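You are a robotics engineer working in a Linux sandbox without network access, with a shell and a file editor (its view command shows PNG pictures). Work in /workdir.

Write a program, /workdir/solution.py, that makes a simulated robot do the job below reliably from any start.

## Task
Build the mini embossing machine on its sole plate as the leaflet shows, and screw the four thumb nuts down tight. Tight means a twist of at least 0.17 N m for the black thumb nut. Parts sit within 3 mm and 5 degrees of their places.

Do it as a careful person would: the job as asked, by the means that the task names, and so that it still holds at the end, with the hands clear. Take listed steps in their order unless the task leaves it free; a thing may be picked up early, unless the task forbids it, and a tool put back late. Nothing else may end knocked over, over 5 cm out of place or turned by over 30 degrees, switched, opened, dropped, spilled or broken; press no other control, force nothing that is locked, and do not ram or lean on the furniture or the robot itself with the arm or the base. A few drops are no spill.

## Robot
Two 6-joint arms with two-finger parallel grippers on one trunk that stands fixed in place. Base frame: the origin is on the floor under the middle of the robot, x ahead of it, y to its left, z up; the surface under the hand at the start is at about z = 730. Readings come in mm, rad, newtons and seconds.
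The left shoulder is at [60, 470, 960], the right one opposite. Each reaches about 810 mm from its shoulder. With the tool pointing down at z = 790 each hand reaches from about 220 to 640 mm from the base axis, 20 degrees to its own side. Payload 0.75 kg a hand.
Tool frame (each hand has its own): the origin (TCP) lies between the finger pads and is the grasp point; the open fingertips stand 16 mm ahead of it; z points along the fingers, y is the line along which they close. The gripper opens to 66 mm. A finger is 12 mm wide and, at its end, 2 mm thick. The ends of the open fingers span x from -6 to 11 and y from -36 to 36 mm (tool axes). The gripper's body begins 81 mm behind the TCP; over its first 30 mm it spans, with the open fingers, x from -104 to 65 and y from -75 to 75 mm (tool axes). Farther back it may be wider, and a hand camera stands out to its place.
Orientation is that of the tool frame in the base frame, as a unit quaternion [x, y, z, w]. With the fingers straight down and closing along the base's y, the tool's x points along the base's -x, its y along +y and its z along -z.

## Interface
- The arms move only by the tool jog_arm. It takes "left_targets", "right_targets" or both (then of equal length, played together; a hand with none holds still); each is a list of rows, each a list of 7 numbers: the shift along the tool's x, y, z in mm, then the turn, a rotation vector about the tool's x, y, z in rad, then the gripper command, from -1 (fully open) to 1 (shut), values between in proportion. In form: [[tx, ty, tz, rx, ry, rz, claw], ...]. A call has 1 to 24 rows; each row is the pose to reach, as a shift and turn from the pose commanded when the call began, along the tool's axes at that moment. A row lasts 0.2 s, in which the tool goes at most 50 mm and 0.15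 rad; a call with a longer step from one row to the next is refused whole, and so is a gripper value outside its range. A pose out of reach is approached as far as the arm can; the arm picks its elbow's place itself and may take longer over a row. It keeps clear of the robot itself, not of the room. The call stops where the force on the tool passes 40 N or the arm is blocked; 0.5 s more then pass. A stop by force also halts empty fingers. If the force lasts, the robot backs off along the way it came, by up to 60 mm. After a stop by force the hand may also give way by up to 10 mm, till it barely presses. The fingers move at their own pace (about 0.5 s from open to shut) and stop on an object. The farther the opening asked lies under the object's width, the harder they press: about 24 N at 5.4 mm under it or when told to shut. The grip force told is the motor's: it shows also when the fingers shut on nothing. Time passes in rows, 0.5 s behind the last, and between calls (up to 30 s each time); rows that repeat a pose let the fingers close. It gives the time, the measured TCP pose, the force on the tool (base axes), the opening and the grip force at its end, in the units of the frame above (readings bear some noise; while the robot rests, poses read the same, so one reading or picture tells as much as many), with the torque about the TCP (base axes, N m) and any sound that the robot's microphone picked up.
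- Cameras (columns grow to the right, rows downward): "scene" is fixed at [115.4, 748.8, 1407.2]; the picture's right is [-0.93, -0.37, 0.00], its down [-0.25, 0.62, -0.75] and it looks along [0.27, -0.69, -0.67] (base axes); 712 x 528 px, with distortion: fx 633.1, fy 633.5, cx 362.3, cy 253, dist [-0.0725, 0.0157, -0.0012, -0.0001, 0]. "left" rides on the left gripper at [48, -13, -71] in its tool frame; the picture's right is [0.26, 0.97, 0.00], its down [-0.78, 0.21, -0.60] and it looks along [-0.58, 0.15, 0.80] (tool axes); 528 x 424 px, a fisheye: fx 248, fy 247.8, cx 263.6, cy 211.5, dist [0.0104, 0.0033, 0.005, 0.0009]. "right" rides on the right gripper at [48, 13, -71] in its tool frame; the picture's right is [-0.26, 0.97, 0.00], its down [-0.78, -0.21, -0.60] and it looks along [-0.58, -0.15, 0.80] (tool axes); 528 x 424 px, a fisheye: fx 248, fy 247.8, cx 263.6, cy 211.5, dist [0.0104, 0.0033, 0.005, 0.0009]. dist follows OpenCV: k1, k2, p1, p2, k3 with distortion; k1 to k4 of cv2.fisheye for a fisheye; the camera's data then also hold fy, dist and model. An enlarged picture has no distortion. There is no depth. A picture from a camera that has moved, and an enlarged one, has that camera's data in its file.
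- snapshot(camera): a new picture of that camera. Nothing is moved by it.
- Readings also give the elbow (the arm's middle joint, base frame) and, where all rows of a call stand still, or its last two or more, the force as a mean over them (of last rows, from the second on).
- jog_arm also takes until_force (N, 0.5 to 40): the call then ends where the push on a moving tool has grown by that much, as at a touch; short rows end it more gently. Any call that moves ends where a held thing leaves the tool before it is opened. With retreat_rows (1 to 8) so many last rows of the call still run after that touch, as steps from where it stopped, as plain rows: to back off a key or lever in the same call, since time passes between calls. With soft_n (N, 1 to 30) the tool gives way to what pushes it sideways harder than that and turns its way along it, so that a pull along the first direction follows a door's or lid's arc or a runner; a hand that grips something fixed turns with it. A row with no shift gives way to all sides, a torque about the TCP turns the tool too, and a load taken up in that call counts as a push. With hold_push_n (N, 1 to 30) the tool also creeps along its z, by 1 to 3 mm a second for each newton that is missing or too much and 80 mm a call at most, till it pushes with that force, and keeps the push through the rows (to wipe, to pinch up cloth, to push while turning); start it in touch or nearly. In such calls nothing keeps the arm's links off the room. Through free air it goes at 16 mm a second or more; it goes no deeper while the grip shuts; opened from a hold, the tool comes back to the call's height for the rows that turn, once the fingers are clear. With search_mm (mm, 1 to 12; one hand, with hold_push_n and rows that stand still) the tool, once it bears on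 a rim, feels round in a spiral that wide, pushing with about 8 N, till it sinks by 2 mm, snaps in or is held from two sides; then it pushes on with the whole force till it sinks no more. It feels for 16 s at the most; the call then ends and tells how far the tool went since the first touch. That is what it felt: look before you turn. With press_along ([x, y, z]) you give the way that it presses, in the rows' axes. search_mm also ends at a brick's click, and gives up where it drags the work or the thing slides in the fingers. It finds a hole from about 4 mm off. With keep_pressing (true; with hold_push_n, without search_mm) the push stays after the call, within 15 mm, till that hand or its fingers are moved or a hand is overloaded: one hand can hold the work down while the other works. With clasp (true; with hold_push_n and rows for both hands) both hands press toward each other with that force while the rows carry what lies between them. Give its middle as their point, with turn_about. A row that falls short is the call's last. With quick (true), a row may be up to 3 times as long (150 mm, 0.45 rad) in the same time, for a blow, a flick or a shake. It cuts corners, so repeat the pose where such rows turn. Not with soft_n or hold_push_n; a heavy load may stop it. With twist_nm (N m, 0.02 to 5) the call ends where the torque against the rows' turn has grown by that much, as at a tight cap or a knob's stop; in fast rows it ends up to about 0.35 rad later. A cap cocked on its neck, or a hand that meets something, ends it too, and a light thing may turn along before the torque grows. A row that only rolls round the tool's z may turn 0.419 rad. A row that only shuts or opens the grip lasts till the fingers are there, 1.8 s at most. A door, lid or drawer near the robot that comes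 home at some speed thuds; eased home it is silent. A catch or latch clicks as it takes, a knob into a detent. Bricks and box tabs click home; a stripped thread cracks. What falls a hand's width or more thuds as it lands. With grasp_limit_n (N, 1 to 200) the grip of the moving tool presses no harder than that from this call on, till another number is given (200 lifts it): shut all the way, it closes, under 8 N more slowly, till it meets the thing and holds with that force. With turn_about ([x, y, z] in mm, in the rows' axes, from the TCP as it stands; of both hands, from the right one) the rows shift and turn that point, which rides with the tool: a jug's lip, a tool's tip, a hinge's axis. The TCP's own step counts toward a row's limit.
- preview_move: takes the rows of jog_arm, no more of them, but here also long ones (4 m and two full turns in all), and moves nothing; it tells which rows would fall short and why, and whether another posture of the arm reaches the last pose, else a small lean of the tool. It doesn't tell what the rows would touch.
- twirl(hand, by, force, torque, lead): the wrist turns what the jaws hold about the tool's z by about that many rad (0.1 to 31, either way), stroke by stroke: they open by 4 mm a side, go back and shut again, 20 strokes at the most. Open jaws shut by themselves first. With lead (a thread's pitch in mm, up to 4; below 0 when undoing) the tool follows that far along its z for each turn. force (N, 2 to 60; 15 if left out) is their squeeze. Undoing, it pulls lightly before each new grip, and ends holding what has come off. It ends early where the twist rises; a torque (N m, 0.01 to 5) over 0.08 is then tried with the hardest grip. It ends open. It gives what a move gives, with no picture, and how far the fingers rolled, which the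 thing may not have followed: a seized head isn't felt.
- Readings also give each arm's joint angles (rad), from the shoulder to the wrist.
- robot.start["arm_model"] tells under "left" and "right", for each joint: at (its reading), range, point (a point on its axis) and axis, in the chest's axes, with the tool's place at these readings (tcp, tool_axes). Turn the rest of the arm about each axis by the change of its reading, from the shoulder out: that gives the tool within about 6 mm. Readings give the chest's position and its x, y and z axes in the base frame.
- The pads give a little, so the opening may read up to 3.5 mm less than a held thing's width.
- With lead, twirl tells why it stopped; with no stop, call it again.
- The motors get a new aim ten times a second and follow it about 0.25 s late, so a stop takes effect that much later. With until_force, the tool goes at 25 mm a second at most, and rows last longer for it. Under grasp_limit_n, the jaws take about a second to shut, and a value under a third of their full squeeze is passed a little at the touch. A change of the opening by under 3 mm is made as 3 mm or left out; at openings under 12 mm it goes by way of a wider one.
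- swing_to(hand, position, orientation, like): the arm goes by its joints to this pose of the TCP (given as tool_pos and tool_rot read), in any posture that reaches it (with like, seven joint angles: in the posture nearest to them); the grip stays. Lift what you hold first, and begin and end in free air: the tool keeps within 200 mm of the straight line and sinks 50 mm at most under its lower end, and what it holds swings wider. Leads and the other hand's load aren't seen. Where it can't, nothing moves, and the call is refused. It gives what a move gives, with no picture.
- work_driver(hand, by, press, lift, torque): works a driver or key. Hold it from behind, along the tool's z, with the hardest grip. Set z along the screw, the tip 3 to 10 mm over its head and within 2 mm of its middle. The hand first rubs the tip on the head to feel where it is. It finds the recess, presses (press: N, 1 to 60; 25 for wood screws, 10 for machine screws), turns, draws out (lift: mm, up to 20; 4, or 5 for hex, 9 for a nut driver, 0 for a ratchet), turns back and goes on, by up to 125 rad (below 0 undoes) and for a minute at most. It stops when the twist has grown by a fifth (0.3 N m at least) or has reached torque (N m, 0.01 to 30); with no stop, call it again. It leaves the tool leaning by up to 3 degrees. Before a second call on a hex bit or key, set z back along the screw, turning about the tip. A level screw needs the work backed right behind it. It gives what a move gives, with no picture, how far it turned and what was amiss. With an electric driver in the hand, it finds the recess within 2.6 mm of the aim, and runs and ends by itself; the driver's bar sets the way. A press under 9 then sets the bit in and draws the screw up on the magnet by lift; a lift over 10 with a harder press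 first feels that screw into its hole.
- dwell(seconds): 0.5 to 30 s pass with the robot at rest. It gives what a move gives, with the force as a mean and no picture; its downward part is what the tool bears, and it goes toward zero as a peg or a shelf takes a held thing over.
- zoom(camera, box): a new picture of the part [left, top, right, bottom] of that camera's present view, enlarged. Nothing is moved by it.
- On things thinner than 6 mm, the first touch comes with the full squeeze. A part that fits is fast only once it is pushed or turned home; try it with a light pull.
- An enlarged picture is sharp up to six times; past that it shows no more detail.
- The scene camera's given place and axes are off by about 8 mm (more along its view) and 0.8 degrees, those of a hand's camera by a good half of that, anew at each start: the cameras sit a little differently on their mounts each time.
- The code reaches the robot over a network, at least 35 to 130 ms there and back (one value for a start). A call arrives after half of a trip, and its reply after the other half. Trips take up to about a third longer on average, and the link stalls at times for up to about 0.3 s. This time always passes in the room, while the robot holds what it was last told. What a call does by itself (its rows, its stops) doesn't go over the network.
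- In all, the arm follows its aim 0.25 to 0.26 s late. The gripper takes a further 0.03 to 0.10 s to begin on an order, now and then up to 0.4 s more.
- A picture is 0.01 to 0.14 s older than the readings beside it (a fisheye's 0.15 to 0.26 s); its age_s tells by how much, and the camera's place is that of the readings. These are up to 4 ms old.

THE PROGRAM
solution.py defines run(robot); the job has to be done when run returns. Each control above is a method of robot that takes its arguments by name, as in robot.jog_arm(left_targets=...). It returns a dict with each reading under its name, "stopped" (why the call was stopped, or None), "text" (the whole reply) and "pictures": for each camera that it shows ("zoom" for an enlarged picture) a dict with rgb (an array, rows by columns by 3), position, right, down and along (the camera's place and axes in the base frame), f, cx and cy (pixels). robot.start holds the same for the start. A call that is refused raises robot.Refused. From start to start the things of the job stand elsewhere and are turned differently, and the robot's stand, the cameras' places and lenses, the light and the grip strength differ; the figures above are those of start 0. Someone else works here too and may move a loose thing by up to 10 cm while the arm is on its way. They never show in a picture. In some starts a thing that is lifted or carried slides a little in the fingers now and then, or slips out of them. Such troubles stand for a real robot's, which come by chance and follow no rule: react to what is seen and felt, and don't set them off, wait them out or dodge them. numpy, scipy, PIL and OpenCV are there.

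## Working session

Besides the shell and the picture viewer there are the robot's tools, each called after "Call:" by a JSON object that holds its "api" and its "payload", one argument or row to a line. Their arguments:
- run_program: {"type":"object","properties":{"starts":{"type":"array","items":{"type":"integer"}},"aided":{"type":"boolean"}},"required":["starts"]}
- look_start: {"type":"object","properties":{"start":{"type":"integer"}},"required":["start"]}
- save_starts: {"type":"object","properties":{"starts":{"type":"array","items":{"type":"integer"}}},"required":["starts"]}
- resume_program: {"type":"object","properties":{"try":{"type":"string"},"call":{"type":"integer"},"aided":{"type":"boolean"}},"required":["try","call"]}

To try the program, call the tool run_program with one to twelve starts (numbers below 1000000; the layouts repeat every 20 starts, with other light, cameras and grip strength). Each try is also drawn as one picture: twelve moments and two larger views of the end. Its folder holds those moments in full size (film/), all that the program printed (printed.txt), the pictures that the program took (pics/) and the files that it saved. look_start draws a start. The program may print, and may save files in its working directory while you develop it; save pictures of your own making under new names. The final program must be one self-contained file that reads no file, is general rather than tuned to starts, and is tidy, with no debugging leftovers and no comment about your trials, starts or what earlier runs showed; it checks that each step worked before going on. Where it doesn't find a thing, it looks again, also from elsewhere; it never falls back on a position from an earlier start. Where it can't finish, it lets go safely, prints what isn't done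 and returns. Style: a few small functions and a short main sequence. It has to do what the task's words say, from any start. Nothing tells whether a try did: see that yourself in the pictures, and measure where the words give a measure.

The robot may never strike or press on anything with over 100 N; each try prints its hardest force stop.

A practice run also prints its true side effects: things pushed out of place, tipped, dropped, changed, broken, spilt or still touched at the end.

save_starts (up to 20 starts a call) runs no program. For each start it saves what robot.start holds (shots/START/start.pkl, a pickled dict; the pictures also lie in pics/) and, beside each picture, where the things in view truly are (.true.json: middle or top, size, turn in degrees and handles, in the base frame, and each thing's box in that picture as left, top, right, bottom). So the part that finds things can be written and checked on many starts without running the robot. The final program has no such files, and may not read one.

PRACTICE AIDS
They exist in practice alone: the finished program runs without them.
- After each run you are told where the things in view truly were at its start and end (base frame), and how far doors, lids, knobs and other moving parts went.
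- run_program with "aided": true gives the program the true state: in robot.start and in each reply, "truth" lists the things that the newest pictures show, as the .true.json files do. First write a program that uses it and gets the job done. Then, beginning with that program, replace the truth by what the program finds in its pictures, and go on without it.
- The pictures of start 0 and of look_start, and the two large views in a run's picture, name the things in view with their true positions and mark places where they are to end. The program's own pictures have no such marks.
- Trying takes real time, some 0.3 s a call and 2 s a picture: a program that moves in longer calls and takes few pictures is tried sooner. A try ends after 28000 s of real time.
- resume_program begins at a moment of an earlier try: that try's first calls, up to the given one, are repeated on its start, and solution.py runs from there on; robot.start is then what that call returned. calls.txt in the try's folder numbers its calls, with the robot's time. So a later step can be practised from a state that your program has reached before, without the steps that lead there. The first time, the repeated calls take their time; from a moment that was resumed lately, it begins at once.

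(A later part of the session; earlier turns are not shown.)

```bash
cd /workdir; cat src/a_*.py src/b_*.py src/c_*.py
```

```text
"""Builds the mini embossing machine with two soft arms and their hand cameras.

Lengths are in mm. The world frame has its origin on the mat, under the middle of the sole plate,
and its axes along the mat's grid. Each arm calibrates itself against that grid. Parts are found
by fitting their edges to pictures, and every move of a part is planned from a set of grasps.
"""
import collections
import functools
import itertools
import types

import cv2
import numpy as np
from numpy.linalg import inv, norm
from scipy.optimize import least_squares
from scipy.spatial import ConvexHull, KDTree
from scipy.spatial.transform import Rotation

X, Y, Z = np.eye(3)


class Trouble(Exception):
    """A step did not work."""


# ---------------------------------------------------------------- geometry

def pose(shift=(0, 0, 0), turn=(0, 0, 0)):
    """4 x 4 poses from shifts and rotation vectors; both may be stacks."""
    shift, turn = np.broadcast_arrays(np.asarray(shift, float), np.asarray(turn, float))
    out = np.zeros(shift.shape[:-1] + (4, 4))
    out[..., :3, :3] = Rotation.from_rotvec(turn.reshape(-1, 3).copy()).as_matrix().reshape(turn.shape + (3,))
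    out[..., :3, 3], out[..., 3, 3] = shift, 1
    return out


def spin(axis, degrees):
    return pose(turn=np.radians(degrees)[..., None] * axis)


def vector(poses):
    """Shift and rotation vector of poses, as six numbers each."""
    turn = Rotation.from_matrix(poses[..., :3, :3].reshape(-1, 3, 3)).as_rotvec()
    return np.concatenate([poses[..., :3, 3], turn.reshape(poses.shape[:-2] + (3,))], -1)


def apply(poses, points):
    return points @ poses[..., :3, :3].swapaxes(-1, -2) + (poses[..., None, :3, 3] if poses.ndim > 2 else poses[:3, 3])


def combos(*stacks):
    """All products of one pose from each stack."""
    out = np.eye(4)[None]
    for stack in stacks:
        out = (out[:, None] @ np.reshape(stack, (-1, 4, 4))).reshape(-1, 4, 4)
    return out


def unit(v):
    return v / (norm(v, axis=-1, keepdims=True) + 1e-12)


def lattice(*axes):
    return np.array(list(itertools.product(*axes)), float)


def gap(a, b):
    """Distance (mm) and angle (degrees) between poses."""
    step = vector(inv(a) @ b)
    return norm(step[..., :3], axis=-1), np.degrees(norm(step[..., 3:], axis=-1))


def line(start, end):
    """Closely spaced poses on the straight way between two poses."""
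    step = vector(inv(start) @ end)
    steps = np.linspace(0, step, int(max(norm(step[:3]) / 2, norm(step[3:]) / .01)) + 2)[1:]
    return start @ pose(steps[:, :3], steps[:, 3:])


# ---------------------------------------------------------------- the parts

def ring(radius, count=24):
    angles = (np.arange(count) + .5) * 2 * np.pi / count
    return radius * np.c_[np.cos(angles), np.sin(angles)]


def rounded(length, width, radius):
    corners = ring(radius, 16)
    return corners + np.sign(corners) * [length / 2 - radius, width / 2 - radius]


def prism(outline, low, high, axis=2):
    return np.vstack([np.insert(np.asarray(outline, float), axis, end, axis=1) for end in (low, high)])


def circle(radius, centre, normal):
    points = np.insert(ring(radius, 16), 2, 0, axis=1) + centre
    return np.vstack([points, points[:1]]), normal


class Shape:
    """Convex solids, with outlines and thin dark ticks on their faces, cut into short edges that a picture can show."""

    def __init__(self, solids, marks=(), ticks=()):
        self.corners, self.planes, pieces, skin = np.vstack(solids), [], [], []
        for points in solids:
            hull = ConvexHull(points)
            normals = hull.equations[:, :3]
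            self.planes.append(np.unique(hull.equations.round(3), axis=0))
            for face, corners in enumerate(hull.simplices):
                a, b, c = points[corners]
                shares = lattice(*(np.linspace(0, 1, int(norm(end - a) / 2.5) + 2) for end in (b, c)))
                skin.append(a + shares[shares.sum(1) < 1.001] @ [b - a, c - a])
                for k, other in enumerate(hull.neighbors[face]):
                    if other > face and normals[face] @ normals[other] < .9995:
                        pieces += self.cut(*points[np.delete(corners, k)], normals[face], normals[other])
        for points, normal in marks:
                pieces += self.cut(a, b, normal, normal)
        self.thin = np.arange(len(pieces) + len(ticks)) >= len(pieces)
        pieces += [(middle, 4 * Y, Z, Z) for middle in ticks]
        self.middle = (self.corners.min(0) + self.corners.max(0)) / 2
        self.middles, self.steps, self.side_a, self.side_b = np.array(pieces).transpose(1, 0, 2)
        fold = (self.side_a * self.side_b).sum(1)
        self.drawn = fold > .9999
        self.sharp = (fold < .8) | self.drawn
        skin = np.vstack([self.corners, self.middles, *skin])
        self.skin = skin[np.unique(np.round(skin / 4), axis=0, return_index=True)[1]]

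    @staticmethod
    def cut(a, b, side_a, side_b):
        count = int(norm(b - a) / 4) + 1
        return [(a + (b - a) * (k + .5) / count, (b - a) / count, side_a, side_b) for k in range(count)]

    def hides(self, eye, points, grow=-.3):
        """Which points the shape, grown by so much, hides from the eye."""
        hidden = np.zeros(len(points), bool)
        for planes in self.planes:
            slope = (points - eye) @ planes[:, :3].T + 1e-9
            share = (grow - planes[:, 3] - planes[:, :3] @ eye) / slope
            hidden |= np.where(slope < 0, share, 0).max(1) < np.where(slope > 0, share, 1).min(1).clip(max=1)
        return hidden

    def edges(self, eye):
        """Indices of the edge pieces that show from the eye."""
        sight = self.middles - eye
        a, b = (self.side_a * sight).sum(1) < 0, (self.side_b * sight).sum(1) < 0
        index = np.nonzero((a != b) | (self.sharp & a))[0]
        return index[~self.hides(eye, self.middles[index])]


TIP = np.array([2, 0, 16])
GRID = 25
BOARD = np.array([[-185, -370], [135, 370]])
TABLE = -17
ROD_TOP = 110
RODS = lattice((-28, 28), (-46, 46), (0,))
BRACKETS = [lattice(sx * np.array(xs), sy * np.array(ys), (0, 7)) for sx in (-1, 1) for sy in (-1, 1)
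            for xs, ys in (((73.5, 80.5), (36.5, 63.5)), ((53.5, 80.5), (56.5, 63.5)))]
PLATE = Shape([prism(rounded(146, 112, 6), 0, 10), *BRACKETS, *(prism(ring(3, 12), 10, ROD_TOP) + rod for rod in RODS),
               *(prism(ring(3, 12), 10, 17) + pin for pin in lattice((-48, 48), (-18, 18), (0,)))])


def ground(points):
    """The height of the mat or the table under points."""
    return np.where(((points[..., :2] > BOARD[0]) & (points[..., :2] < BOARD[1])).all(-1), 0., TABLE)


def on_plate(point):
    return (abs(point[:2]) < (73, 56)).all()


def pinches(axis, width, spots, depth=5, toll=0):
    """Grasps that close along an axis of the part, at these spots, from all round: tool poses, widths and tolls."""
    facing = spin(Z, -90) if axis[0] else spin(X, 90) if axis[2] else np.eye(4)
    tools = combos(pose(spots), facing, spin(Y, np.arange(0, 360, 7.5)), spin(Z, np.array([0, 180])), pose(depth * Z - TIP))
    return tools, np.full(len(tools), width), np.full(len(tools), toll)


class Kind:
    """A kind of part: its shape and colour, the turns that leave it the same, the ways it can lie, and its grasps.
    On its way down into the machine it first meets something at the rim's height. It may be let go at the lifts
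    over its seat. It may lie in a holder of that height. Twins are poses that look much alike, and a round part has an axis."""

    def __reduce__(self): return [k for k, v in globals().items() if v is self and k.isupper()][0]  # DEV

    def __init__(self, name, count, shape, colour, same, lying, grasps, rim=ROD_TOP, lifts=(0, 3, 6), holder=0, twins=(), axis=0 * Z):
        self.name, self.count, self.shape, self.colour, self.same = name, count, shape, colour, same
        self.tips, self.rim, self.lifts, self.twins, self.axis = colour not in ('steel', 'black'), rim, lifts, twins, axis
        turns = np.array([spin(axis, degrees) for axis, degrees in lying])
        self.rests = pose(-apply(turns, shape.corners)[..., 2].min(1)[:, None] * Z
                          - apply(turns, shape.middle[None])[:, 0] * [1, 1, 0]) @ turns
        self.holder, self.found_in = holder, np.vstack([[pose(holder * Z)], self.rests]) if holder else self.rests
        self.grasps, self.widths, self.tolls = map(np.concatenate, zip(*grasps))

    def level(self, places):
        """How high poses of the part are, whichever way up it is where both look the same."""
        return (places[..., None, :, :] @ self.same)[..., 2, 3].min(-1)

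    def in_holder(self, place):
        return self.holder > 0 and abs(place[2, 3] - self.holder) < 3


def block(name, height, grooves):
    marks = [circle(4, (x, 0, z), Z if z else -Z) for x in (-28, 28) for z in (0, height)]
    for z in grooves:
        up, angles = (Z if z else -Z), np.linspace(0, np.pi, 7)[:, None]
        arc = 4.5 * (np.cos(angles) * X - np.sin(angles) * up) + z * Z
        marks += [(arc + 7 * side, side) for side in (Y, -Y)] + [(end + 7 * np.array([Y, -Y]), up) for end in arc[[0, -1]]]
    along, flips = (-26, -13, 0, 13, 26), [np.eye(4), pose(height * Z, np.pi * X)]
    return Kind(f'{name} bearing block', 2, Shape([prism(rounded(76.2, 14.2, 4), 0, height)], marks), name,
                combos(HALF_TURN, flips[:len(grooves)]),
                [(X, 0), (X, 90), (Y, 90), (X, 180)][:5 - len(grooves)],
                [pinches(Y, 14, lattice(along, (0,), sorted({6, height / 2, height - 6, height - 11}))),
                 pinches(Y, 14, lattice((-32, 0, 32), (0,), (3, height - 3)), 3, toll=1),
                 pinches(Z, height, lattice((-16, 16, -32, 32), (0,), (height / 2,)), 3),
                 pinches(Z, height, lattice((-16, 16, -33, 33), (-4, 4), (height / 2,)), 2, toll=1)],
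                lifts=(0, 6, 12, 20, 30, 42, 56, 70), twins=flips)


HALF_TURN = spin(Z, np.array([0, 180]))
ROLLER = np.vstack([prism(ring(11), -37, 37, 1), prism(ring(10), -38, 38, 1)]), prism(ring(4.1, 12), -53.8, 53.8, 1)
CRANK = (prism(np.vstack([ring(7.6, 16), ring(7.6, 16) - [0, 36.5]]), -62.3, -56.5, 1),
         prism(ring(6.5, 12) - [0, 36.5], -86, -62.3, 1))
ROLLER_GRASPS = pinches(X, 22, lattice((0,), (-12, 0, 12), (0,)), 7)
NUDGES = combos(pose(np.outer((-2, 0, 2), Y)), spin(Z, np.array([-2, 0, 2])))
TEAL, CREAM, ORANGE = block('teal', 20, [20]), block('cream', 42, [0, 42]), block('orange', 24, [0])
PLAIN = Kind('plain roller', 1, Shape(ROLLER), 'steel', combos(HALF_TURN, spin(Y, np.arange(0, 360, 10))), [(X, 0)],
             [ROLLER_GRASPS], rim=41, holder=21.8, twins=NUDGES, axis=Y)
CRANKED = Kind('roller with crank', 1, Shape(ROLLER + CRANK), 'steel', np.eye(4)[None], [(Y, 83), (Y, -83)],
               [(spin(Y, roll) @ ROLLER_GRASPS[0], *ROLLER_GRASPS[1:]) for roll in range(-90, 90, 10)],
               rim=83, holder=50, twins=NUDGES)
BED_SHAPE = Shape([prism([(-28, 0), (20, 0), (28, 23), (28, 27.2), (25.2, 30), (-28, 30)], -29, 29, 1)],
                  [(lattice((-25.5, 22.5), (-26, 26), (30,))[[0, 1, 3, 2, 0]], Z)],
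                  [*lattice(np.arange(-23.1, 21, 4.8), (-24, 24), (30,)), *lattice((-3.9, 20.1), (-20, 20), (30,))])
BED = Kind('feed bed', 2, BED_SHAPE, 'cream', np.eye(4)[None], [(X, 0), (X, 180), (X, 90), (X, -90), (Y, -90)],
           [pinches(Y, 58, lattice((-15, 0, 15), (0,), (9, 16, 23))), pinches(X, 56, lattice((0,), (-14, 0, 14), (26,)), 2),
            pinches(Z, 30, lattice((-15, 0, 12), (-15, 0, 15), (15,)))],
           rim=17, lifts=(0, 3, 6, 8, 10), twins=combos(spin(Z, np.arange(0, 360, 90)), pose(np.outer((-1, 2), X))))
HOOD_SHAPE = Shape([prism(lattice((-38, 38), (-53, 53)), 0, 6), prism(rounded(12, 38, 4), 6, 24)],
                   [circle(3.9, rod + 6 * Z, Z) for rod in RODS])
HOOD = Kind('hood', 1, HOOD_SHAPE, 'teal', HALF_TURN, [(X, 0)], [pinches(X, 12, lattice((0,), (-9, 0, 9), (15, 18)))], holder=8.2)
NUT_SHAPE = Shape([prism(ring(6.6, 16), 0, 9),
                   np.vstack([prism(ring(11.7, 16), 10.5, 20.3), prism(ring(11.4, 16), 21, 21), prism(ring(6.6, 16), 8, 8)])],
                  [circle(3.3, (0, 0, 21), Z), circle(3.3, (0, 0, 0), -Z)])
NUT = Kind('thumb nut', 4, NUT_SHAPE, 'black', spin(Z, np.arange(0, 360, 15)), [(X, 0), (X, 180), (X, 90), (X, 62)],
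           [pinches(Y, 23, [[0, 0, 15.5]]), pinches(Y, 23, [[0, 0, 15.5]], 2, toll=.5), pinches(Y, 13, [[0, 0, 3.5]], 2, toll=.5)],
           lifts=(7,), axis=Z)
KINDS = HOOD, TEAL, ORANGE, NUT, CRANKED, PLAIN, BED, CREAM
LEAFLET = ((TEAL, pose([(0, 46, 10), (0, -46, 10)])), (PLAIN, pose([(0, 0, 30)])), (BED, combos(HALF_TURN, pose((41, 0, 10)))),
           (CREAM, pose([(0, 46, 30), (0, -46, 30)])), (CRANKED, pose([(0, 0, 72)])), (ORANGE, pose([(0, 46, 72), (0, -46, 72)])),
           (HOOD, pose([(0, 0, 96)])), (NUT, pose(RODS[2:] + 102 * Z)), (NUT, pose(RODS[:2] + 102 * Z)))


# ---------------------------------------------------------------- pictures

class Picture:
    """A hand camera's picture, with the camera's pose in the world."""

    def __init__(self, data, camera):
        self.rgb, self.camera, self.blockers = np.asarray(data['rgb']), camera, []
        self.focal = np.array([data['f'], data.get('fy', data['f'])])
        self.centre = np.array([data['cx'], data['cy']])
        self.fisheye = np.r_[1, data['dist']][::-1] if data.get('model') == 'fisheye' else None

    def project(self, points):
        local = apply(inv(self.camera), points)
        if self.fisheye is None:
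            return local[..., :2] / np.maximum(local[..., 2:], 1e-3) * self.focal + self.centre
        angle = np.arctan2(norm(local[..., :2], axis=-1, keepdims=True), local[..., 2:])
        return unit(local[..., :2]) * angle * np.polyval(self.fisheye, angle ** 2) * self.focal + self.centre

    def rays(self, pixels):
        """Directions in the camera's frame."""
        flat = (pixels - self.centre) / self.focal
        angle = radius = norm(flat, axis=-1, keepdims=True)
        if self.fisheye is None:
            angle = np.arctan(radius)
        else:
            for _ in range(5):
                angle = radius / np.polyval(self.fisheye, angle ** 2)
        return np.concatenate([unit(flat) * np.sin(angle), np.cos(angle)], -1)

    def on_level(self, pixels, height):
        """The world points at that height which the pixels show."""
        rays, eye = self.rays(pixels) @ self.camera[:3, :3].T, self.camera[:3, 3]
        return eye + rays * (height - eye[2]) / np.minimum(rays[..., 2:], -1e-3)

    def tones(self):
        """The picture without its thin bright lines."""
        return blur(cv2.morphologyEx(blur(np.sqrt(self.rgb + np.float32(8)), .6), cv2.MORPH_OPEN, np.ones((5, 5))), .6)

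    def grey(self):
        """The colour of the mat, from the greyish pixels where it should be."""
        pixels = lattice(*(np.arange(4, size, 8) for size in self.rgb.shape[1::-1]))
        colours = self.rgb[tuple(pixels.astype(int).T[::-1])].astype(float)
        mat = (ground(self.on_level(pixels, 0)) == 0) & (np.ptp(colours, axis=1) < .25 * colours.max(1)) & (colours.max(1) > 75)
        return np.median(colours[mat], axis=0) if mat.sum() > 50 else np.full(3, np.median(colours))

    def shows(self, points):
        """Which points lie in the picture and aren't hidden by the fingers or other known things."""
        pixels = self.project(points)
        good = ((pixels >= 4) & (pixels < np.array(self.rgb.shape[1::-1]) - 5)).all(-1)
        for shape, place in self.blockers:
            back = inv(place)
            good[good] = ~shape.hides(apply(back, self.camera[:3, 3]), apply(back, points[good]), grow=.7)
        return good


def blur(image, sigma):
    return cv2.GaussianBlur(image, (0, 0), sigma)


def slope(image, dx, dy):
    return cv2.Sobel(image, cv2.CV_32F, dx, dy, ksize=3, scale=(dx + dy) / 8)


def grid_lines(picture):
    """Points on thin bright lines over grey, and the lines' directions there."""
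    rgb = picture.rgb.astype(np.float32)
    grey = blur(np.log(rgb.mean(2) + 25), 1.1)
    gx, gy, xx, yy, xy = (slope(grey, *order) for order in ((1, 0), (0, 1), (2, 0), (0, 2), (1, 1)))
    weight = np.clip(np.hypot((xx - yy) / 2, xy) - (xx + yy) / 2, 0, .02) ** 2 / (np.hypot(yy - xx, 2 * xy) + 1e-9)
    angle = np.arctan2(blur(-2 * xy * weight, 2.5), blur((yy - xx) * weight, 2.5)) / 2
    nx, ny = np.cos(angle), np.sin(angle)
    curve = xx * nx * nx + 2 * xy * nx * ny + yy * ny * ny
    offset = -(gx * nx + gy * ny) / np.minimum(curve, -1e-6)
    colour, smooth = blur(rgb, 2), blur(grey, 2.5)
    good = ((curve < -.003) & (abs(offset) * np.maximum(abs(nx), abs(ny)) < .5) & (colour.mean(2) > 45)
            & (colour[..., 0] < 1.2 * colour[..., 2]) & (colour[..., 0] > .7 * colour[..., 2])
            & (np.hypot(slope(smooth, 1, 0), slope(smooth, 0, 1)) < .015))
    _, labels, stats, _ = cv2.connectedComponentsWithStats(good.astype(np.uint8))
    good &= (stats[:, cv2.CC_STAT_AREA] >= 6)[labels]
    normals = np.c_[nx[good], ny[good]]
    return np.argwhere(good)[:, ::-1] + offset[good][:, None] * normals, normals[:, ::-1] * [1, -1]


def wrap(value, period=GRID):
    return (value + period / 2) % period - period / 2


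def rough_camera(camera, rays, planes):
    """Turns the camera till the lines run along x or y, then shifts it till they fall on the grid."""
    turn, each = camera[:3, :3], np.arange(len(rays))
    for scale in (.15, .12, .1, .07, .05, .04, .03, .03):
        normals, sight = planes @ turn.T, rays @ turn.T
        errors = normals[:, :2] / np.sqrt(1 - sight[:, :2] ** 2)
        along = abs(errors).argmin(1)
        weight = 1 / (1 + (errors[each, along] / scale) ** 2) ** 2
        jacobian = np.cross(normals, np.eye(3)[along]) / np.sqrt(1 - sight[each, along, None] ** 2)
        step = np.linalg.solve(jacobian.T * weight @ jacobian + 2 * np.eye(3), jacobian.T * weight @ errors[each, along])
        turn = pose(turn=-step)[:3, :3] @ turn
    heights, best = camera[2, 3] + np.arange(-35, 35, 1.), (-1, camera)
    for tilt in pose(turn=lattice((-.03, 0, .03), (-.03, 0, .03), (0,)))[:, :3, :3]:
        sight = rays @ (tilt @ turn).T
        waves = np.exp(-2j * np.pi / GRID * np.outer(heights, sight[each, 1 - along] / sight[:, 2]).astype(np.float32))
        sums = waves @ ((weight * sight[:, 2] ** 4)[:, None] * np.eye(2)[1 - along])
        k = abs(sums).sum(1).argmax()
        if abs(sums[k]).sum() > best[0]:
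            found = pose([*camera[:2, 3] + wrap(-np.angle(sums[k]) * GRID / 2 / np.pi - camera[:2, 3]), heights[k]])
            found[:3, :3] = tilt @ turn
            best = abs(sums[k]).sum(), found
    return best[1]


def fit_grid(picture, rough):
    """Corrects the picture's camera pose by the mat's grid. Tells how many line points agree."""
    pixels, directions = grid_lines(picture)
    reach = 60 if rough else 3
    spots = picture.on_level(pixels, 0)
    keep = (norm(spots - picture.camera[:3, 3], axis=1) < 2.2 * picture.camera[2, 3]) & (
        (spots[:, :2] > BOARD[0] + 10 - reach) & (spots[:, :2] < BOARD[1] - 10 + reach)).all(1)
    if keep.sum() < 60:
        return 0
    rays = picture.rays(pixels[keep])
    planes = unit(np.cross(rays, picture.rays(pixels[keep] + directions[keep])))
    camera = rough_camera(picture.camera, rays, planes) if rough else picture.camera
    skew = (planes @ camera[:3, :3].T)[:, :2]
    axis, straight = np.eye(3)[abs(skew).argmax(1)], abs(skew).min(1) < .2
    prior, moved = np.diag(1 / np.repeat((10, .1) if rough else (1, .004), 3) ** 2), np.zeros(6)
    for scale in (5, 4, 3, 2, 1.5, 1.2, .8, .5, .5, .5)[0 if rough else 2:]:
        sight = rays @ camera[:3, :3].T
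        length = camera[2, 3] / -sight[:, 2:]
        across = axis - Z * (axis * sight).sum(1, keepdims=True) / sight[:, 2:]
        zoom = picture.focal[0] / (length * norm(across, axis=1, keepdims=True))
        errors = wrap(((camera[:3, 3] + sight * length) * axis).sum(1)) * zoom[:, 0]
        jacobian = np.c_[across, np.cross(sight * length, across)] * zoom
        weight = straight / (1 + (errors / scale) ** 2) ** 2
        step = -np.linalg.solve(jacobian.T * weight @ jacobian + prior, jacobian.T * weight @ errors + prior @ moved)
        moved += step
        camera = pose(camera[:3, 3] + step[:3], step[3:]) @ pose(-camera[:3, 3]) @ camera
    agree = int((weight > .25).sum())
    if agree < max(60, .45 * straight.sum()):
        return 0
    picture.camera = camera
    return agree
```

```bash
cd /workdir; cat src/d_*.py src/e_*.py
```

```text
# ---------------------------------------------------------------- the arms

UPPER_ARM, FOREARM, HAND = 305.9, 300, 200
LIMITS = np.array([[-2.9, .18, .38, -2.95, .3, -2.95], [2.9, 2.6, 2.4, 2.95, 2.1, 2.95]])
PLAY, SHOULDER = np.array([2.8, 19, 5.5, 2.2, 3.8, 3]) / 1000, np.eye(6)[1]
OPEN = 66
SAFE_HEIGHT = 138
HAND_BOXES = np.array([[[-21, -76, -103], [21, 76, -76]], [[-34, -45, -230], [34, 45, -96]],
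                       [[36, -32, -130], [73, 32, -64]], [[0, -32, -140], [73, 32, -94]],
                       [[-111, -26, -140], [0, 26, -97]]], np.float32)
HAND_BODY = np.vstack([lattice(*box.T) for box in HAND_BOXES])
STAND_CORNER, STAND_ROOM, SIDE_ROOM = np.array([40, -205]), 100, 605
# Spread of the calibration's numbers: shoulder place and tilt, joint offsets, camera mount.
SPREAD = np.r_[100, 100, 8, .005, .005, .02, .012, .012, .04, .04, .04, 4, 4, 7, .008, .008, .008]


def forward(joints):
    """Tool poses, from the shoulder, for azimuth, elevation, elbow bend and the wrist's roll, pitch and roll."""
    out = np.eye(4)
    for k, (axis, length) in enumerate(zip((Z, -Y, Y, X, Y, X), (0, UPPER_ARM, FOREARM, 0, HAND, 0))):
        out = out @ pose(turn=joints[..., k, None] * axis) @ pose(length * X)
    return out @ spin(Y, 90)


def inverse(tools):
    x, y, z, place = (tools[..., :3, k] for k in range(4))
    wrist = place - HAND * z
    azimuth = np.arctan2(wrist[..., 1], wrist[..., 0])
    bend = np.arccos(np.clip(((wrist ** 2).sum(-1) - UPPER_ARM ** 2 - FOREARM ** 2) / (2 * UPPER_ARM * FOREARM), -1, 1))
    elevation = (np.arctan2(wrist[..., 2], norm(wrist[..., :2], axis=-1))
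                 + np.arctan2(FOREARM * np.sin(bend), UPPER_ARM + FOREARM * np.cos(bend)))
    rise = elevation - bend
    fore = np.stack([np.cos(rise) * np.cos(azimuth), np.cos(rise) * np.sin(azimuth), np.sin(rise)], -1)
    side = np.stack([-np.sin(azimuth), np.cos(azimuth), 0 * azimuth], -1)
    return np.stack([azimuth, elevation, bend, np.arctan2((z * side).sum(-1), (z * np.cross(side, fore)).sum(-1)),
                     np.arccos(np.clip((z * fore).sum(-1), -1, 1)),
                     np.arctan2((y * fore).sum(-1), -(x * fore).sum(-1))], -1)


def finger(opening, sign, length=70):
    """Corners of a finger, in the tool's frame."""
    return np.array([[TIP[0] + x * (4.5 + .35 * back), sign * (opening / 2 + y), TIP[2] - back]
                     for back in (0, length) for x in (-1, 1) for y in (.115 * back, min(2 + .49 * back, 28.5))])


FINGERS = {sign: Shape([finger(0, sign)]) for sign in (-1, 1)}


def hand_corners(opening):
    return np.vstack([finger(opening, -1), finger(opening, 1), HAND_BODY])


class Arm:
    """One arm with its camera. It takes and gives true poses in the world."""

    def __init__(self, robot, side):
        self.robot, self.side, start = robot, side, robot.start
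        self.shoulder = np.add(start['chest position'], start['arm_model'][side]['point'][1])
        self.expected = np.r_[self.shoulder - (450, 0, 730 - TABLE), np.zeros(14)]
        self.errors, self.local, self.fixes = self.expected.copy(), np.eye(4), []
        self.opening, self.asked, self.load, self.play = OPEN, OPEN, np.zeros((0, 3)), np.zeros(6)
        self.mishaps = []
        self.update(start)
        data = start['pictures'][side]
        camera = pose(data['position'] - self.shoulder,
                      Rotation.from_matrix(np.array([data['right'], data['down'], data['along']]).T).as_rotvec())
        self.given_mount = inv(self.read) @ camera
        self.lens = Picture(data, self.camera)

    def update(self, reply):
        def reading(name):
            return np.array(reply[f'{self.side}_{name}'], float)
        self.read = pose(reading('tool_pos') - self.shoulder, Rotation.from_quat(reading('tool_rot')).as_rotvec())
        self.joints, self.width = inverse(self.read), float(reading('width'))
        self.force, self.moment, self.stopped = reading('wrist_force'), reading('moment'), reply['stopped']

    def model(self, joints, errors):
        return pose(errors[:3], [*errors[3:5], 0]) @ forward(joints + errors[5:11])

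    def mount(self, errors):
        return self.given_mount @ pose(errors[11:14], errors[14:])

    @property
    def tool(self):
        return self.local @ self.model(self.joints, self.errors)

    @property
    def camera(self):
        return self.tool @ self.mount(self.errors)

    def solve(self, tools):
        """The joint readings at which the tool truly stands at these poses."""
        return inverse(inv(self.local @ pose(self.errors[:3], [*self.errors[3:5], 0])) @ tools) - self.errors[5:11]

    def slack(self, tools):
        """How far (rad) a stack of poses is inside the joints' limits, or the like for the hand's room
        from the robot's stand and from what stands beside the table."""
        joints = self.solve(tools)
        slack = np.minimum(joints - LIMITS[0], LIMITS[1] - joints).min(-1)
        good = slack > -.1
        body = apply(tools[good], HAND_BODY)
        room = norm((body[..., ::2] - self.errors[:3:2] - STAND_CORNER).clip(0), axis=-1) - STAND_ROOM
        slack[good] = np.minimum(slack[good], np.minimum(room, SIDE_ROOM - abs(body[..., 1])).min(-1) / 100)
        return slack

    def calibrate(self, afresh=False):
        """Fits the arm's errors to all camera poses that the grid gave. The first of them tells which cell is which."""
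        joints, seen = map(np.array, zip(*self.fixes))

        def misfit(errors, spread):
            cameras = self.model(joints, errors) @ self.mount(errors)
            shift = seen[:, :3, 3] - cameras[:, :3, 3]
            shift[1:, :2] = wrap(shift[1:, :2])
            shift[1:, :2] /= spread
            return np.r_[shift.ravel() / .5, vector(inv(cameras) @ seen)[:, 3:].ravel() / .0025,
                         (errors - self.expected) / SPREAD]
        for spread in (1e3, 10, 3, 1) if afresh else (1,):
            self.errors = least_squares(misfit, self.errors, x_scale=SPREAD, args=(spread,), max_nfev=25 if afresh else 4,
                                        loss='soft_l1' if spread > 10 else 'cauchy', f_scale=2).x

    def picture(self, data):
        picture = Picture(data, self.camera)
        picture.blockers = [(shape, self.tool @ pose(sign * self.width / 2 * Y)) for sign, shape in FINGERS.items()]
        return picture

    def snapshot(self):
        return self.picture(self.robot.snapshot(camera=self.side)['pictures'][self.side])

    def look(self):
        """Takes a picture and lets the grid in it correct where the arm believes it is."""
        picture = self.snapshot()
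        if fit_grid(picture, rough=False) or fit_grid(picture, rough=True):
            if gap(picture.camera, self.camera)[0] < 6:
                self.fixes.append((self.joints, picture.camera))
                self.calibrate()
                self.local = picture.camera @ inv(self.model(self.joints, self.errors) @ self.mount(self.errors))
        picture.camera = self.lens.camera = self.camera
        return picture

    def zoom(self, point, span):
        """An enlarged picture of so many mm around a point."""
        self.lens.camera = self.camera
        half = np.clip(self.lens.focal[0] * span / 2 / norm(point - self.camera[:3, 3]), 36, 170)
        middle = np.clip(self.lens.project(point), half, np.array(self.lens.rgb.shape[1::-1]) - half)
        box = [int(v) for v in np.r_[middle, middle].round() + int(half) * np.array([-1, -1, 1, 1])]
        return self.picture(self.robot.zoom(camera=self.side, box=box)['pictures']['zoom'])

    def jog(self, rows, **options):
        """Plays rows of shifts and turns. A change of the opening comes first."""
        rows = rows if self.opening == self.asked else [np.zeros(6), *rows]
        targets = [[*map(float, row), float(1 - 2 * self.opening / OPEN)] for row in rows]
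        self.asked = self.opening
        self.update(self.robot.jog_arm(**{f'{self.side}_targets': targets}, **options))

    def follow(self, path, pace=40, **options):
        """Drives through joint readings, at most so many mm a row. False if it was stopped.
        The command runs ahead of each joint by the play that the joint's friction leaves."""
        path = np.vstack([self.joints, path])
        progress = np.r_[0, np.cumsum(abs(np.diff(path, axis=0)).max(1) + 1e-9)]
        marks = np.linspace(0, progress[-1], int(progress[-1] / .004) + 2)
        path = np.array([np.interp(marks, progress, angles) for angles in path.T]).T
        radius = (UPPER_ARM * np.cos(path[:, 1]) + FOREARM * np.cos(path[:, 1] - path[:, 2]))[:, None]
        bands, plays = PLAY * np.where(SHOULDER, .5 + radius / 1050, 1), [self.play]
        for step, band in zip(np.diff(path, axis=0), bands):
            plays.append(np.clip(plays[-1] + step * band / .002, -band, band))
        aim, ahead = forward(self.joints + self.play), forward(path + plays)
        gone, k = np.r_[0, np.cumsum(norm(np.diff(forward(path)[:, :3, 3], axis=0), axis=1))], 0
        while k < len(path) - 1:
            steps, rows = vector(inv(aim) @ ahead), [np.zeros(6)]
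            while k < len(path) - 1 and len(rows) < 23 and norm(rows[-1][3:]) < 2.7:
                sizes = norm((steps[k + 1:] - rows[-1]).reshape(-1, 2, 3), axis=2) / [46, .14]
                k += max(np.r_[(sizes > 1).any(1) | (gone[k + 1:] - gone[k] > pace), True].argmax(), 1)
                rows.append(steps[k])
            self.jog(rows[1:] + rows[-1:], **options)
            aim = aim @ pose(rows[-1][:3], rows[-1][3:])
            if self.stopped:
                self.play = -SHOULDER * (radius[k] - 290) / 15000
                return False
        play = inverse(aim) - self.joints
        play += .5 * np.clip(plays[-1] - play, -.008, .008) * (abs(plays[-1]) > .9 * bands[-1])
        self.play = np.clip(play, -bands[-1] - .01, bands[-1] + .01)
        return True

    def move(self, tool, **options):
        """A straight move."""
        return self.follow(self.solve(line(self.tool, tool)), **options)

    def insist(self, path, **options):
        """Drives through free air. The joints' friction alone can stop the arm, so it goes on from where it got to."""
        for _ in range(3):
            if self.follow(path, **options):
                return True
            if 'force' not in self.stopped:
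                break
            path = path[abs(path - self.joints).max(1).argmin():]
        return False

    def feel_down(self):
        """Feels round with a held part that bears on a rim, and pushes it in."""
        self.jog(np.zeros((2, 6)), hold_push_n=4, search_mm=5, press_along=(-self.tool[2, :3]).tolist())
        self.play = 0 * self.play

    def settle(self, tool, within=.6, tries=5):
        """Corrects the pose till the soft joints have brought the tool there."""
        for _ in range(tries):
            distance, angle = gap(self.tool, tool)
            if max(distance, angle * .7) < within or not self.move(tool, pace=25):
                break
        return not self.stopped

    def lowest(self, tools):
        return apply(tools, np.vstack([hand_corners(OPEN), self.load]))[..., 2].min(-1)

    def raised(self, tool, by):
        """The pose lifted, and drawn in where the arm needs that."""
        inward = unit((self.errors[:3] - tool[:3, 3] + HAND * tool[:3, 2]) * [1, 1, 0])
        choices = pose(np.arange(0, 100, 2)[:, None] * inward + by * Z) @ tool
        return choices[(self.solve(choices)[:, 2] > LIMITS[0, 2] - .04).argmax()]

    def travel(self, tool):
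        """Goes up, over everything on the table and down to a pose."""
        if max(gap(self.tool, tool)) < 10 and self.move(tool, pace=20):
            return
        start, end = (self.raised(place, max(SAFE_HEIGHT - self.lowest(place), 0)) for place in (self.tool, tool))
        shares = np.linspace(0, 1, 300)[:, None]
        for hump in np.arange(0, .8, .04):
            over = self.solve(start) * (1 - shares) + self.solve(end) * shares
            over[:, 1:3] += hump * np.sin(np.pi * shares) ** .7 * [1, .6]
            if self.lowest(self.model(over[::6], self.errors)).min() > SAFE_HEIGHT - 6:
                break
        if len(self.load) and gap(self.tool, start)[0] > 4:
            self.insist(self.solve(line(self.tool, start)))
            if start[2, 3] - self.tool[2, 3] > 10:
                raise Trouble(f'what the {self.side} hand holds does not come up')
        path = np.vstack([self.solve(line(self.tool, start)), over])
        if not (self.insist(path) and (gap(end, tool)[0] < 1 or self.insist(self.solve(line(self.tool, tool)), pace=30))):
            raise Trouble(f'the {self.side} arm met something on its way')

    def grip(self, opening):
        self.opening = opening
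        self.jog(np.zeros((1, 6)))

    def viewpoints(self, point, distance):
        """Poses in reach from which the camera sees a point from above, clear of the fingers, and their slants."""
        ray = self.lens.rays(self.lens.centre - [0, 55])
        aimed = pose(turn=np.cross(ray, Z) / norm(ray[:2]) * np.arccos(ray[2])) @ inv(self.mount(self.errors))
        slants = np.radians(np.vstack([[0, 0], ring(12, 8), ring(24, 8), ring(36, 12)]))
        tools = combos(pose(point, np.c_[slants, 0 * slants[:, 0]]), spin(Z, np.arange(0, 360, 20)),
                       pose(distance * Z, np.pi * X) @ aimed)
        good = (self.slack(tools) > .12) & (self.lowest(tools) > SAFE_HEIGHT - 10)
        return tools[good], np.repeat(norm(slants, axis=1), 18)[good]

    def view(self, point, distance=260, unlike=()):
        """Goes to see a point: steeply and with little travel, or else as unlike some earlier joint readings as may be."""
        for farther in (0, 30, 60):
            tools, slants = self.viewpoints(np.asarray(point, float), distance + farther)
            if len(tools):
                joints = self.solve(tools)
                cost = 6 * slants + abs(joints - self.joints).max(1)
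                for earlier in unlike:
                    cost += 8 * np.exp(-norm((joints - earlier) * [0, 0, 0, 1.5, 1.5, .7], axis=1))
                self.travel(tools[cost.argmin()])
                return True
        return False

    def park(self):
        sign = np.sign(self.shoulder[1])
        home = np.array([-.3 * sign, 1.3, 1.5, 0, 1.2, np.clip(self.joints[5], -2.5, 2.5)])
        if abs(self.joints - home).max() > .15:
            self.travel(self.model(home, self.errors))


# ---------------------------------------------------------------- finding things

def edge_maps(rgb, slack):
    """For eight directions, how clearly an edge runs that way near each pixel. Thin bright lines don't count."""
    image = blur(cv2.morphologyEx(blur(np.sqrt(rgb + np.float32(8)), .5), cv2.MORPH_OPEN, np.ones((3, 3))), .6)
    gx, gy = slope(image, 1, 0), slope(image, 0, 1)
    xx, yy, xy = (gx * gx).sum(2), (gy * gy).sum(2), (gx * gy).sum(2)
    rise, direction, maps = np.hypot(xx - yy, 2 * xy), np.arctan2(2 * xy, xx - yy), []
    for angle in np.arange(8) * np.pi / 8:
        across = np.array([round(np.cos(angle)), -round(np.sin(angle))])
        crest = (rise >= np.roll(rise, across, (0, 1))) & (rise >= np.roll(rise, -across, (0, 1)))
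        clear = crest * rise / (rise + .12) * np.clip(-2.5 * np.cos(direction - 2 * angle) - 1.3, 0, 1)
        maps.append(blur(cv2.dilate(clear.astype(np.float32), np.ones((slack, slack))), .6))
    return np.array(maps)


def find_plate(picture):
    """The grid crossing on which the sole plate stands, if the picture shows it."""
    maps, eye = edge_maps(picture.rgb, 5), picture.camera[:3, 3]
    crossings = np.round(eye / GRID) * GRID * [1, 1, 0] + GRID * lattice(range(-10, 11), range(-10, 11), (0,))
    index = PLATE.edges(300 * Z)
    index = index[PLATE.middles[index, 2] < 11]
    pixels, ends = (picture.project(crossings[:, None] + PLATE.middles[index] + k * PLATE.steps[index]) for k in (0, 1))
    bins = np.round(np.arctan2(*(ends - pixels).T[::-1]).T * 8 / np.pi).astype(int) % 8
    seen = ((pixels >= 0) & (pixels < np.array(maps.shape[:0:-1]) - 1)).all(-1)
    u, v = (pixels.round().astype(int) * seen[..., None]).transpose(2, 0, 1)
    scores = (maps[bins, v, u] * seen).mean(1)
    second, best = np.sort(scores)[-2:]
    return crossings[scores.argmax()] if best > .45 and best > 1.25 * second else None


def calibrate(arm):
    """Finds the sole plate, makes it the origin, and learns the arm's errors from a round of views."""
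    sign = np.sign(arm.shoulder[1])
    for spot in ((0, 30), (50, -50), (-50, 110), (60, 60), (-60, -50), (0, 180), (0, -130)):
        if arm.view([spot[0], sign * spot[1], 0], 250):
            picture = arm.snapshot()
            plate = find_plate(picture) if fit_grid(picture, rough=True) else None
            if plate is not None:
                break
    else:
        raise Trouble(f'the {arm.side} camera does not find the sole plate')
    arm.expected[:3] -= plate
    arm.errors = arm.expected.copy()
    arm.fixes = [(arm.joints, pose(-plate) @ picture.camera)]
    for spot in ((-110, 60), (0, 140), (-80, 250), (40, 260), (-110, 150), (-40, 60), (-20, 200), (-100, 220), (0, 100)):
        arm.calibrate(afresh=True)
        if len(arm.fixes) == 7:
            return
        if arm.view([spot[0], sign * spot[1], 0], 250, unlike=[joints for joints, _ in arm.fixes]):
            picture = arm.snapshot()
            if fit_grid(picture, rough=True):
                arm.fixes.append((arm.joints, picture.camera))
    raise Trouble(f'the {arm.side} camera does not see the grid')
```

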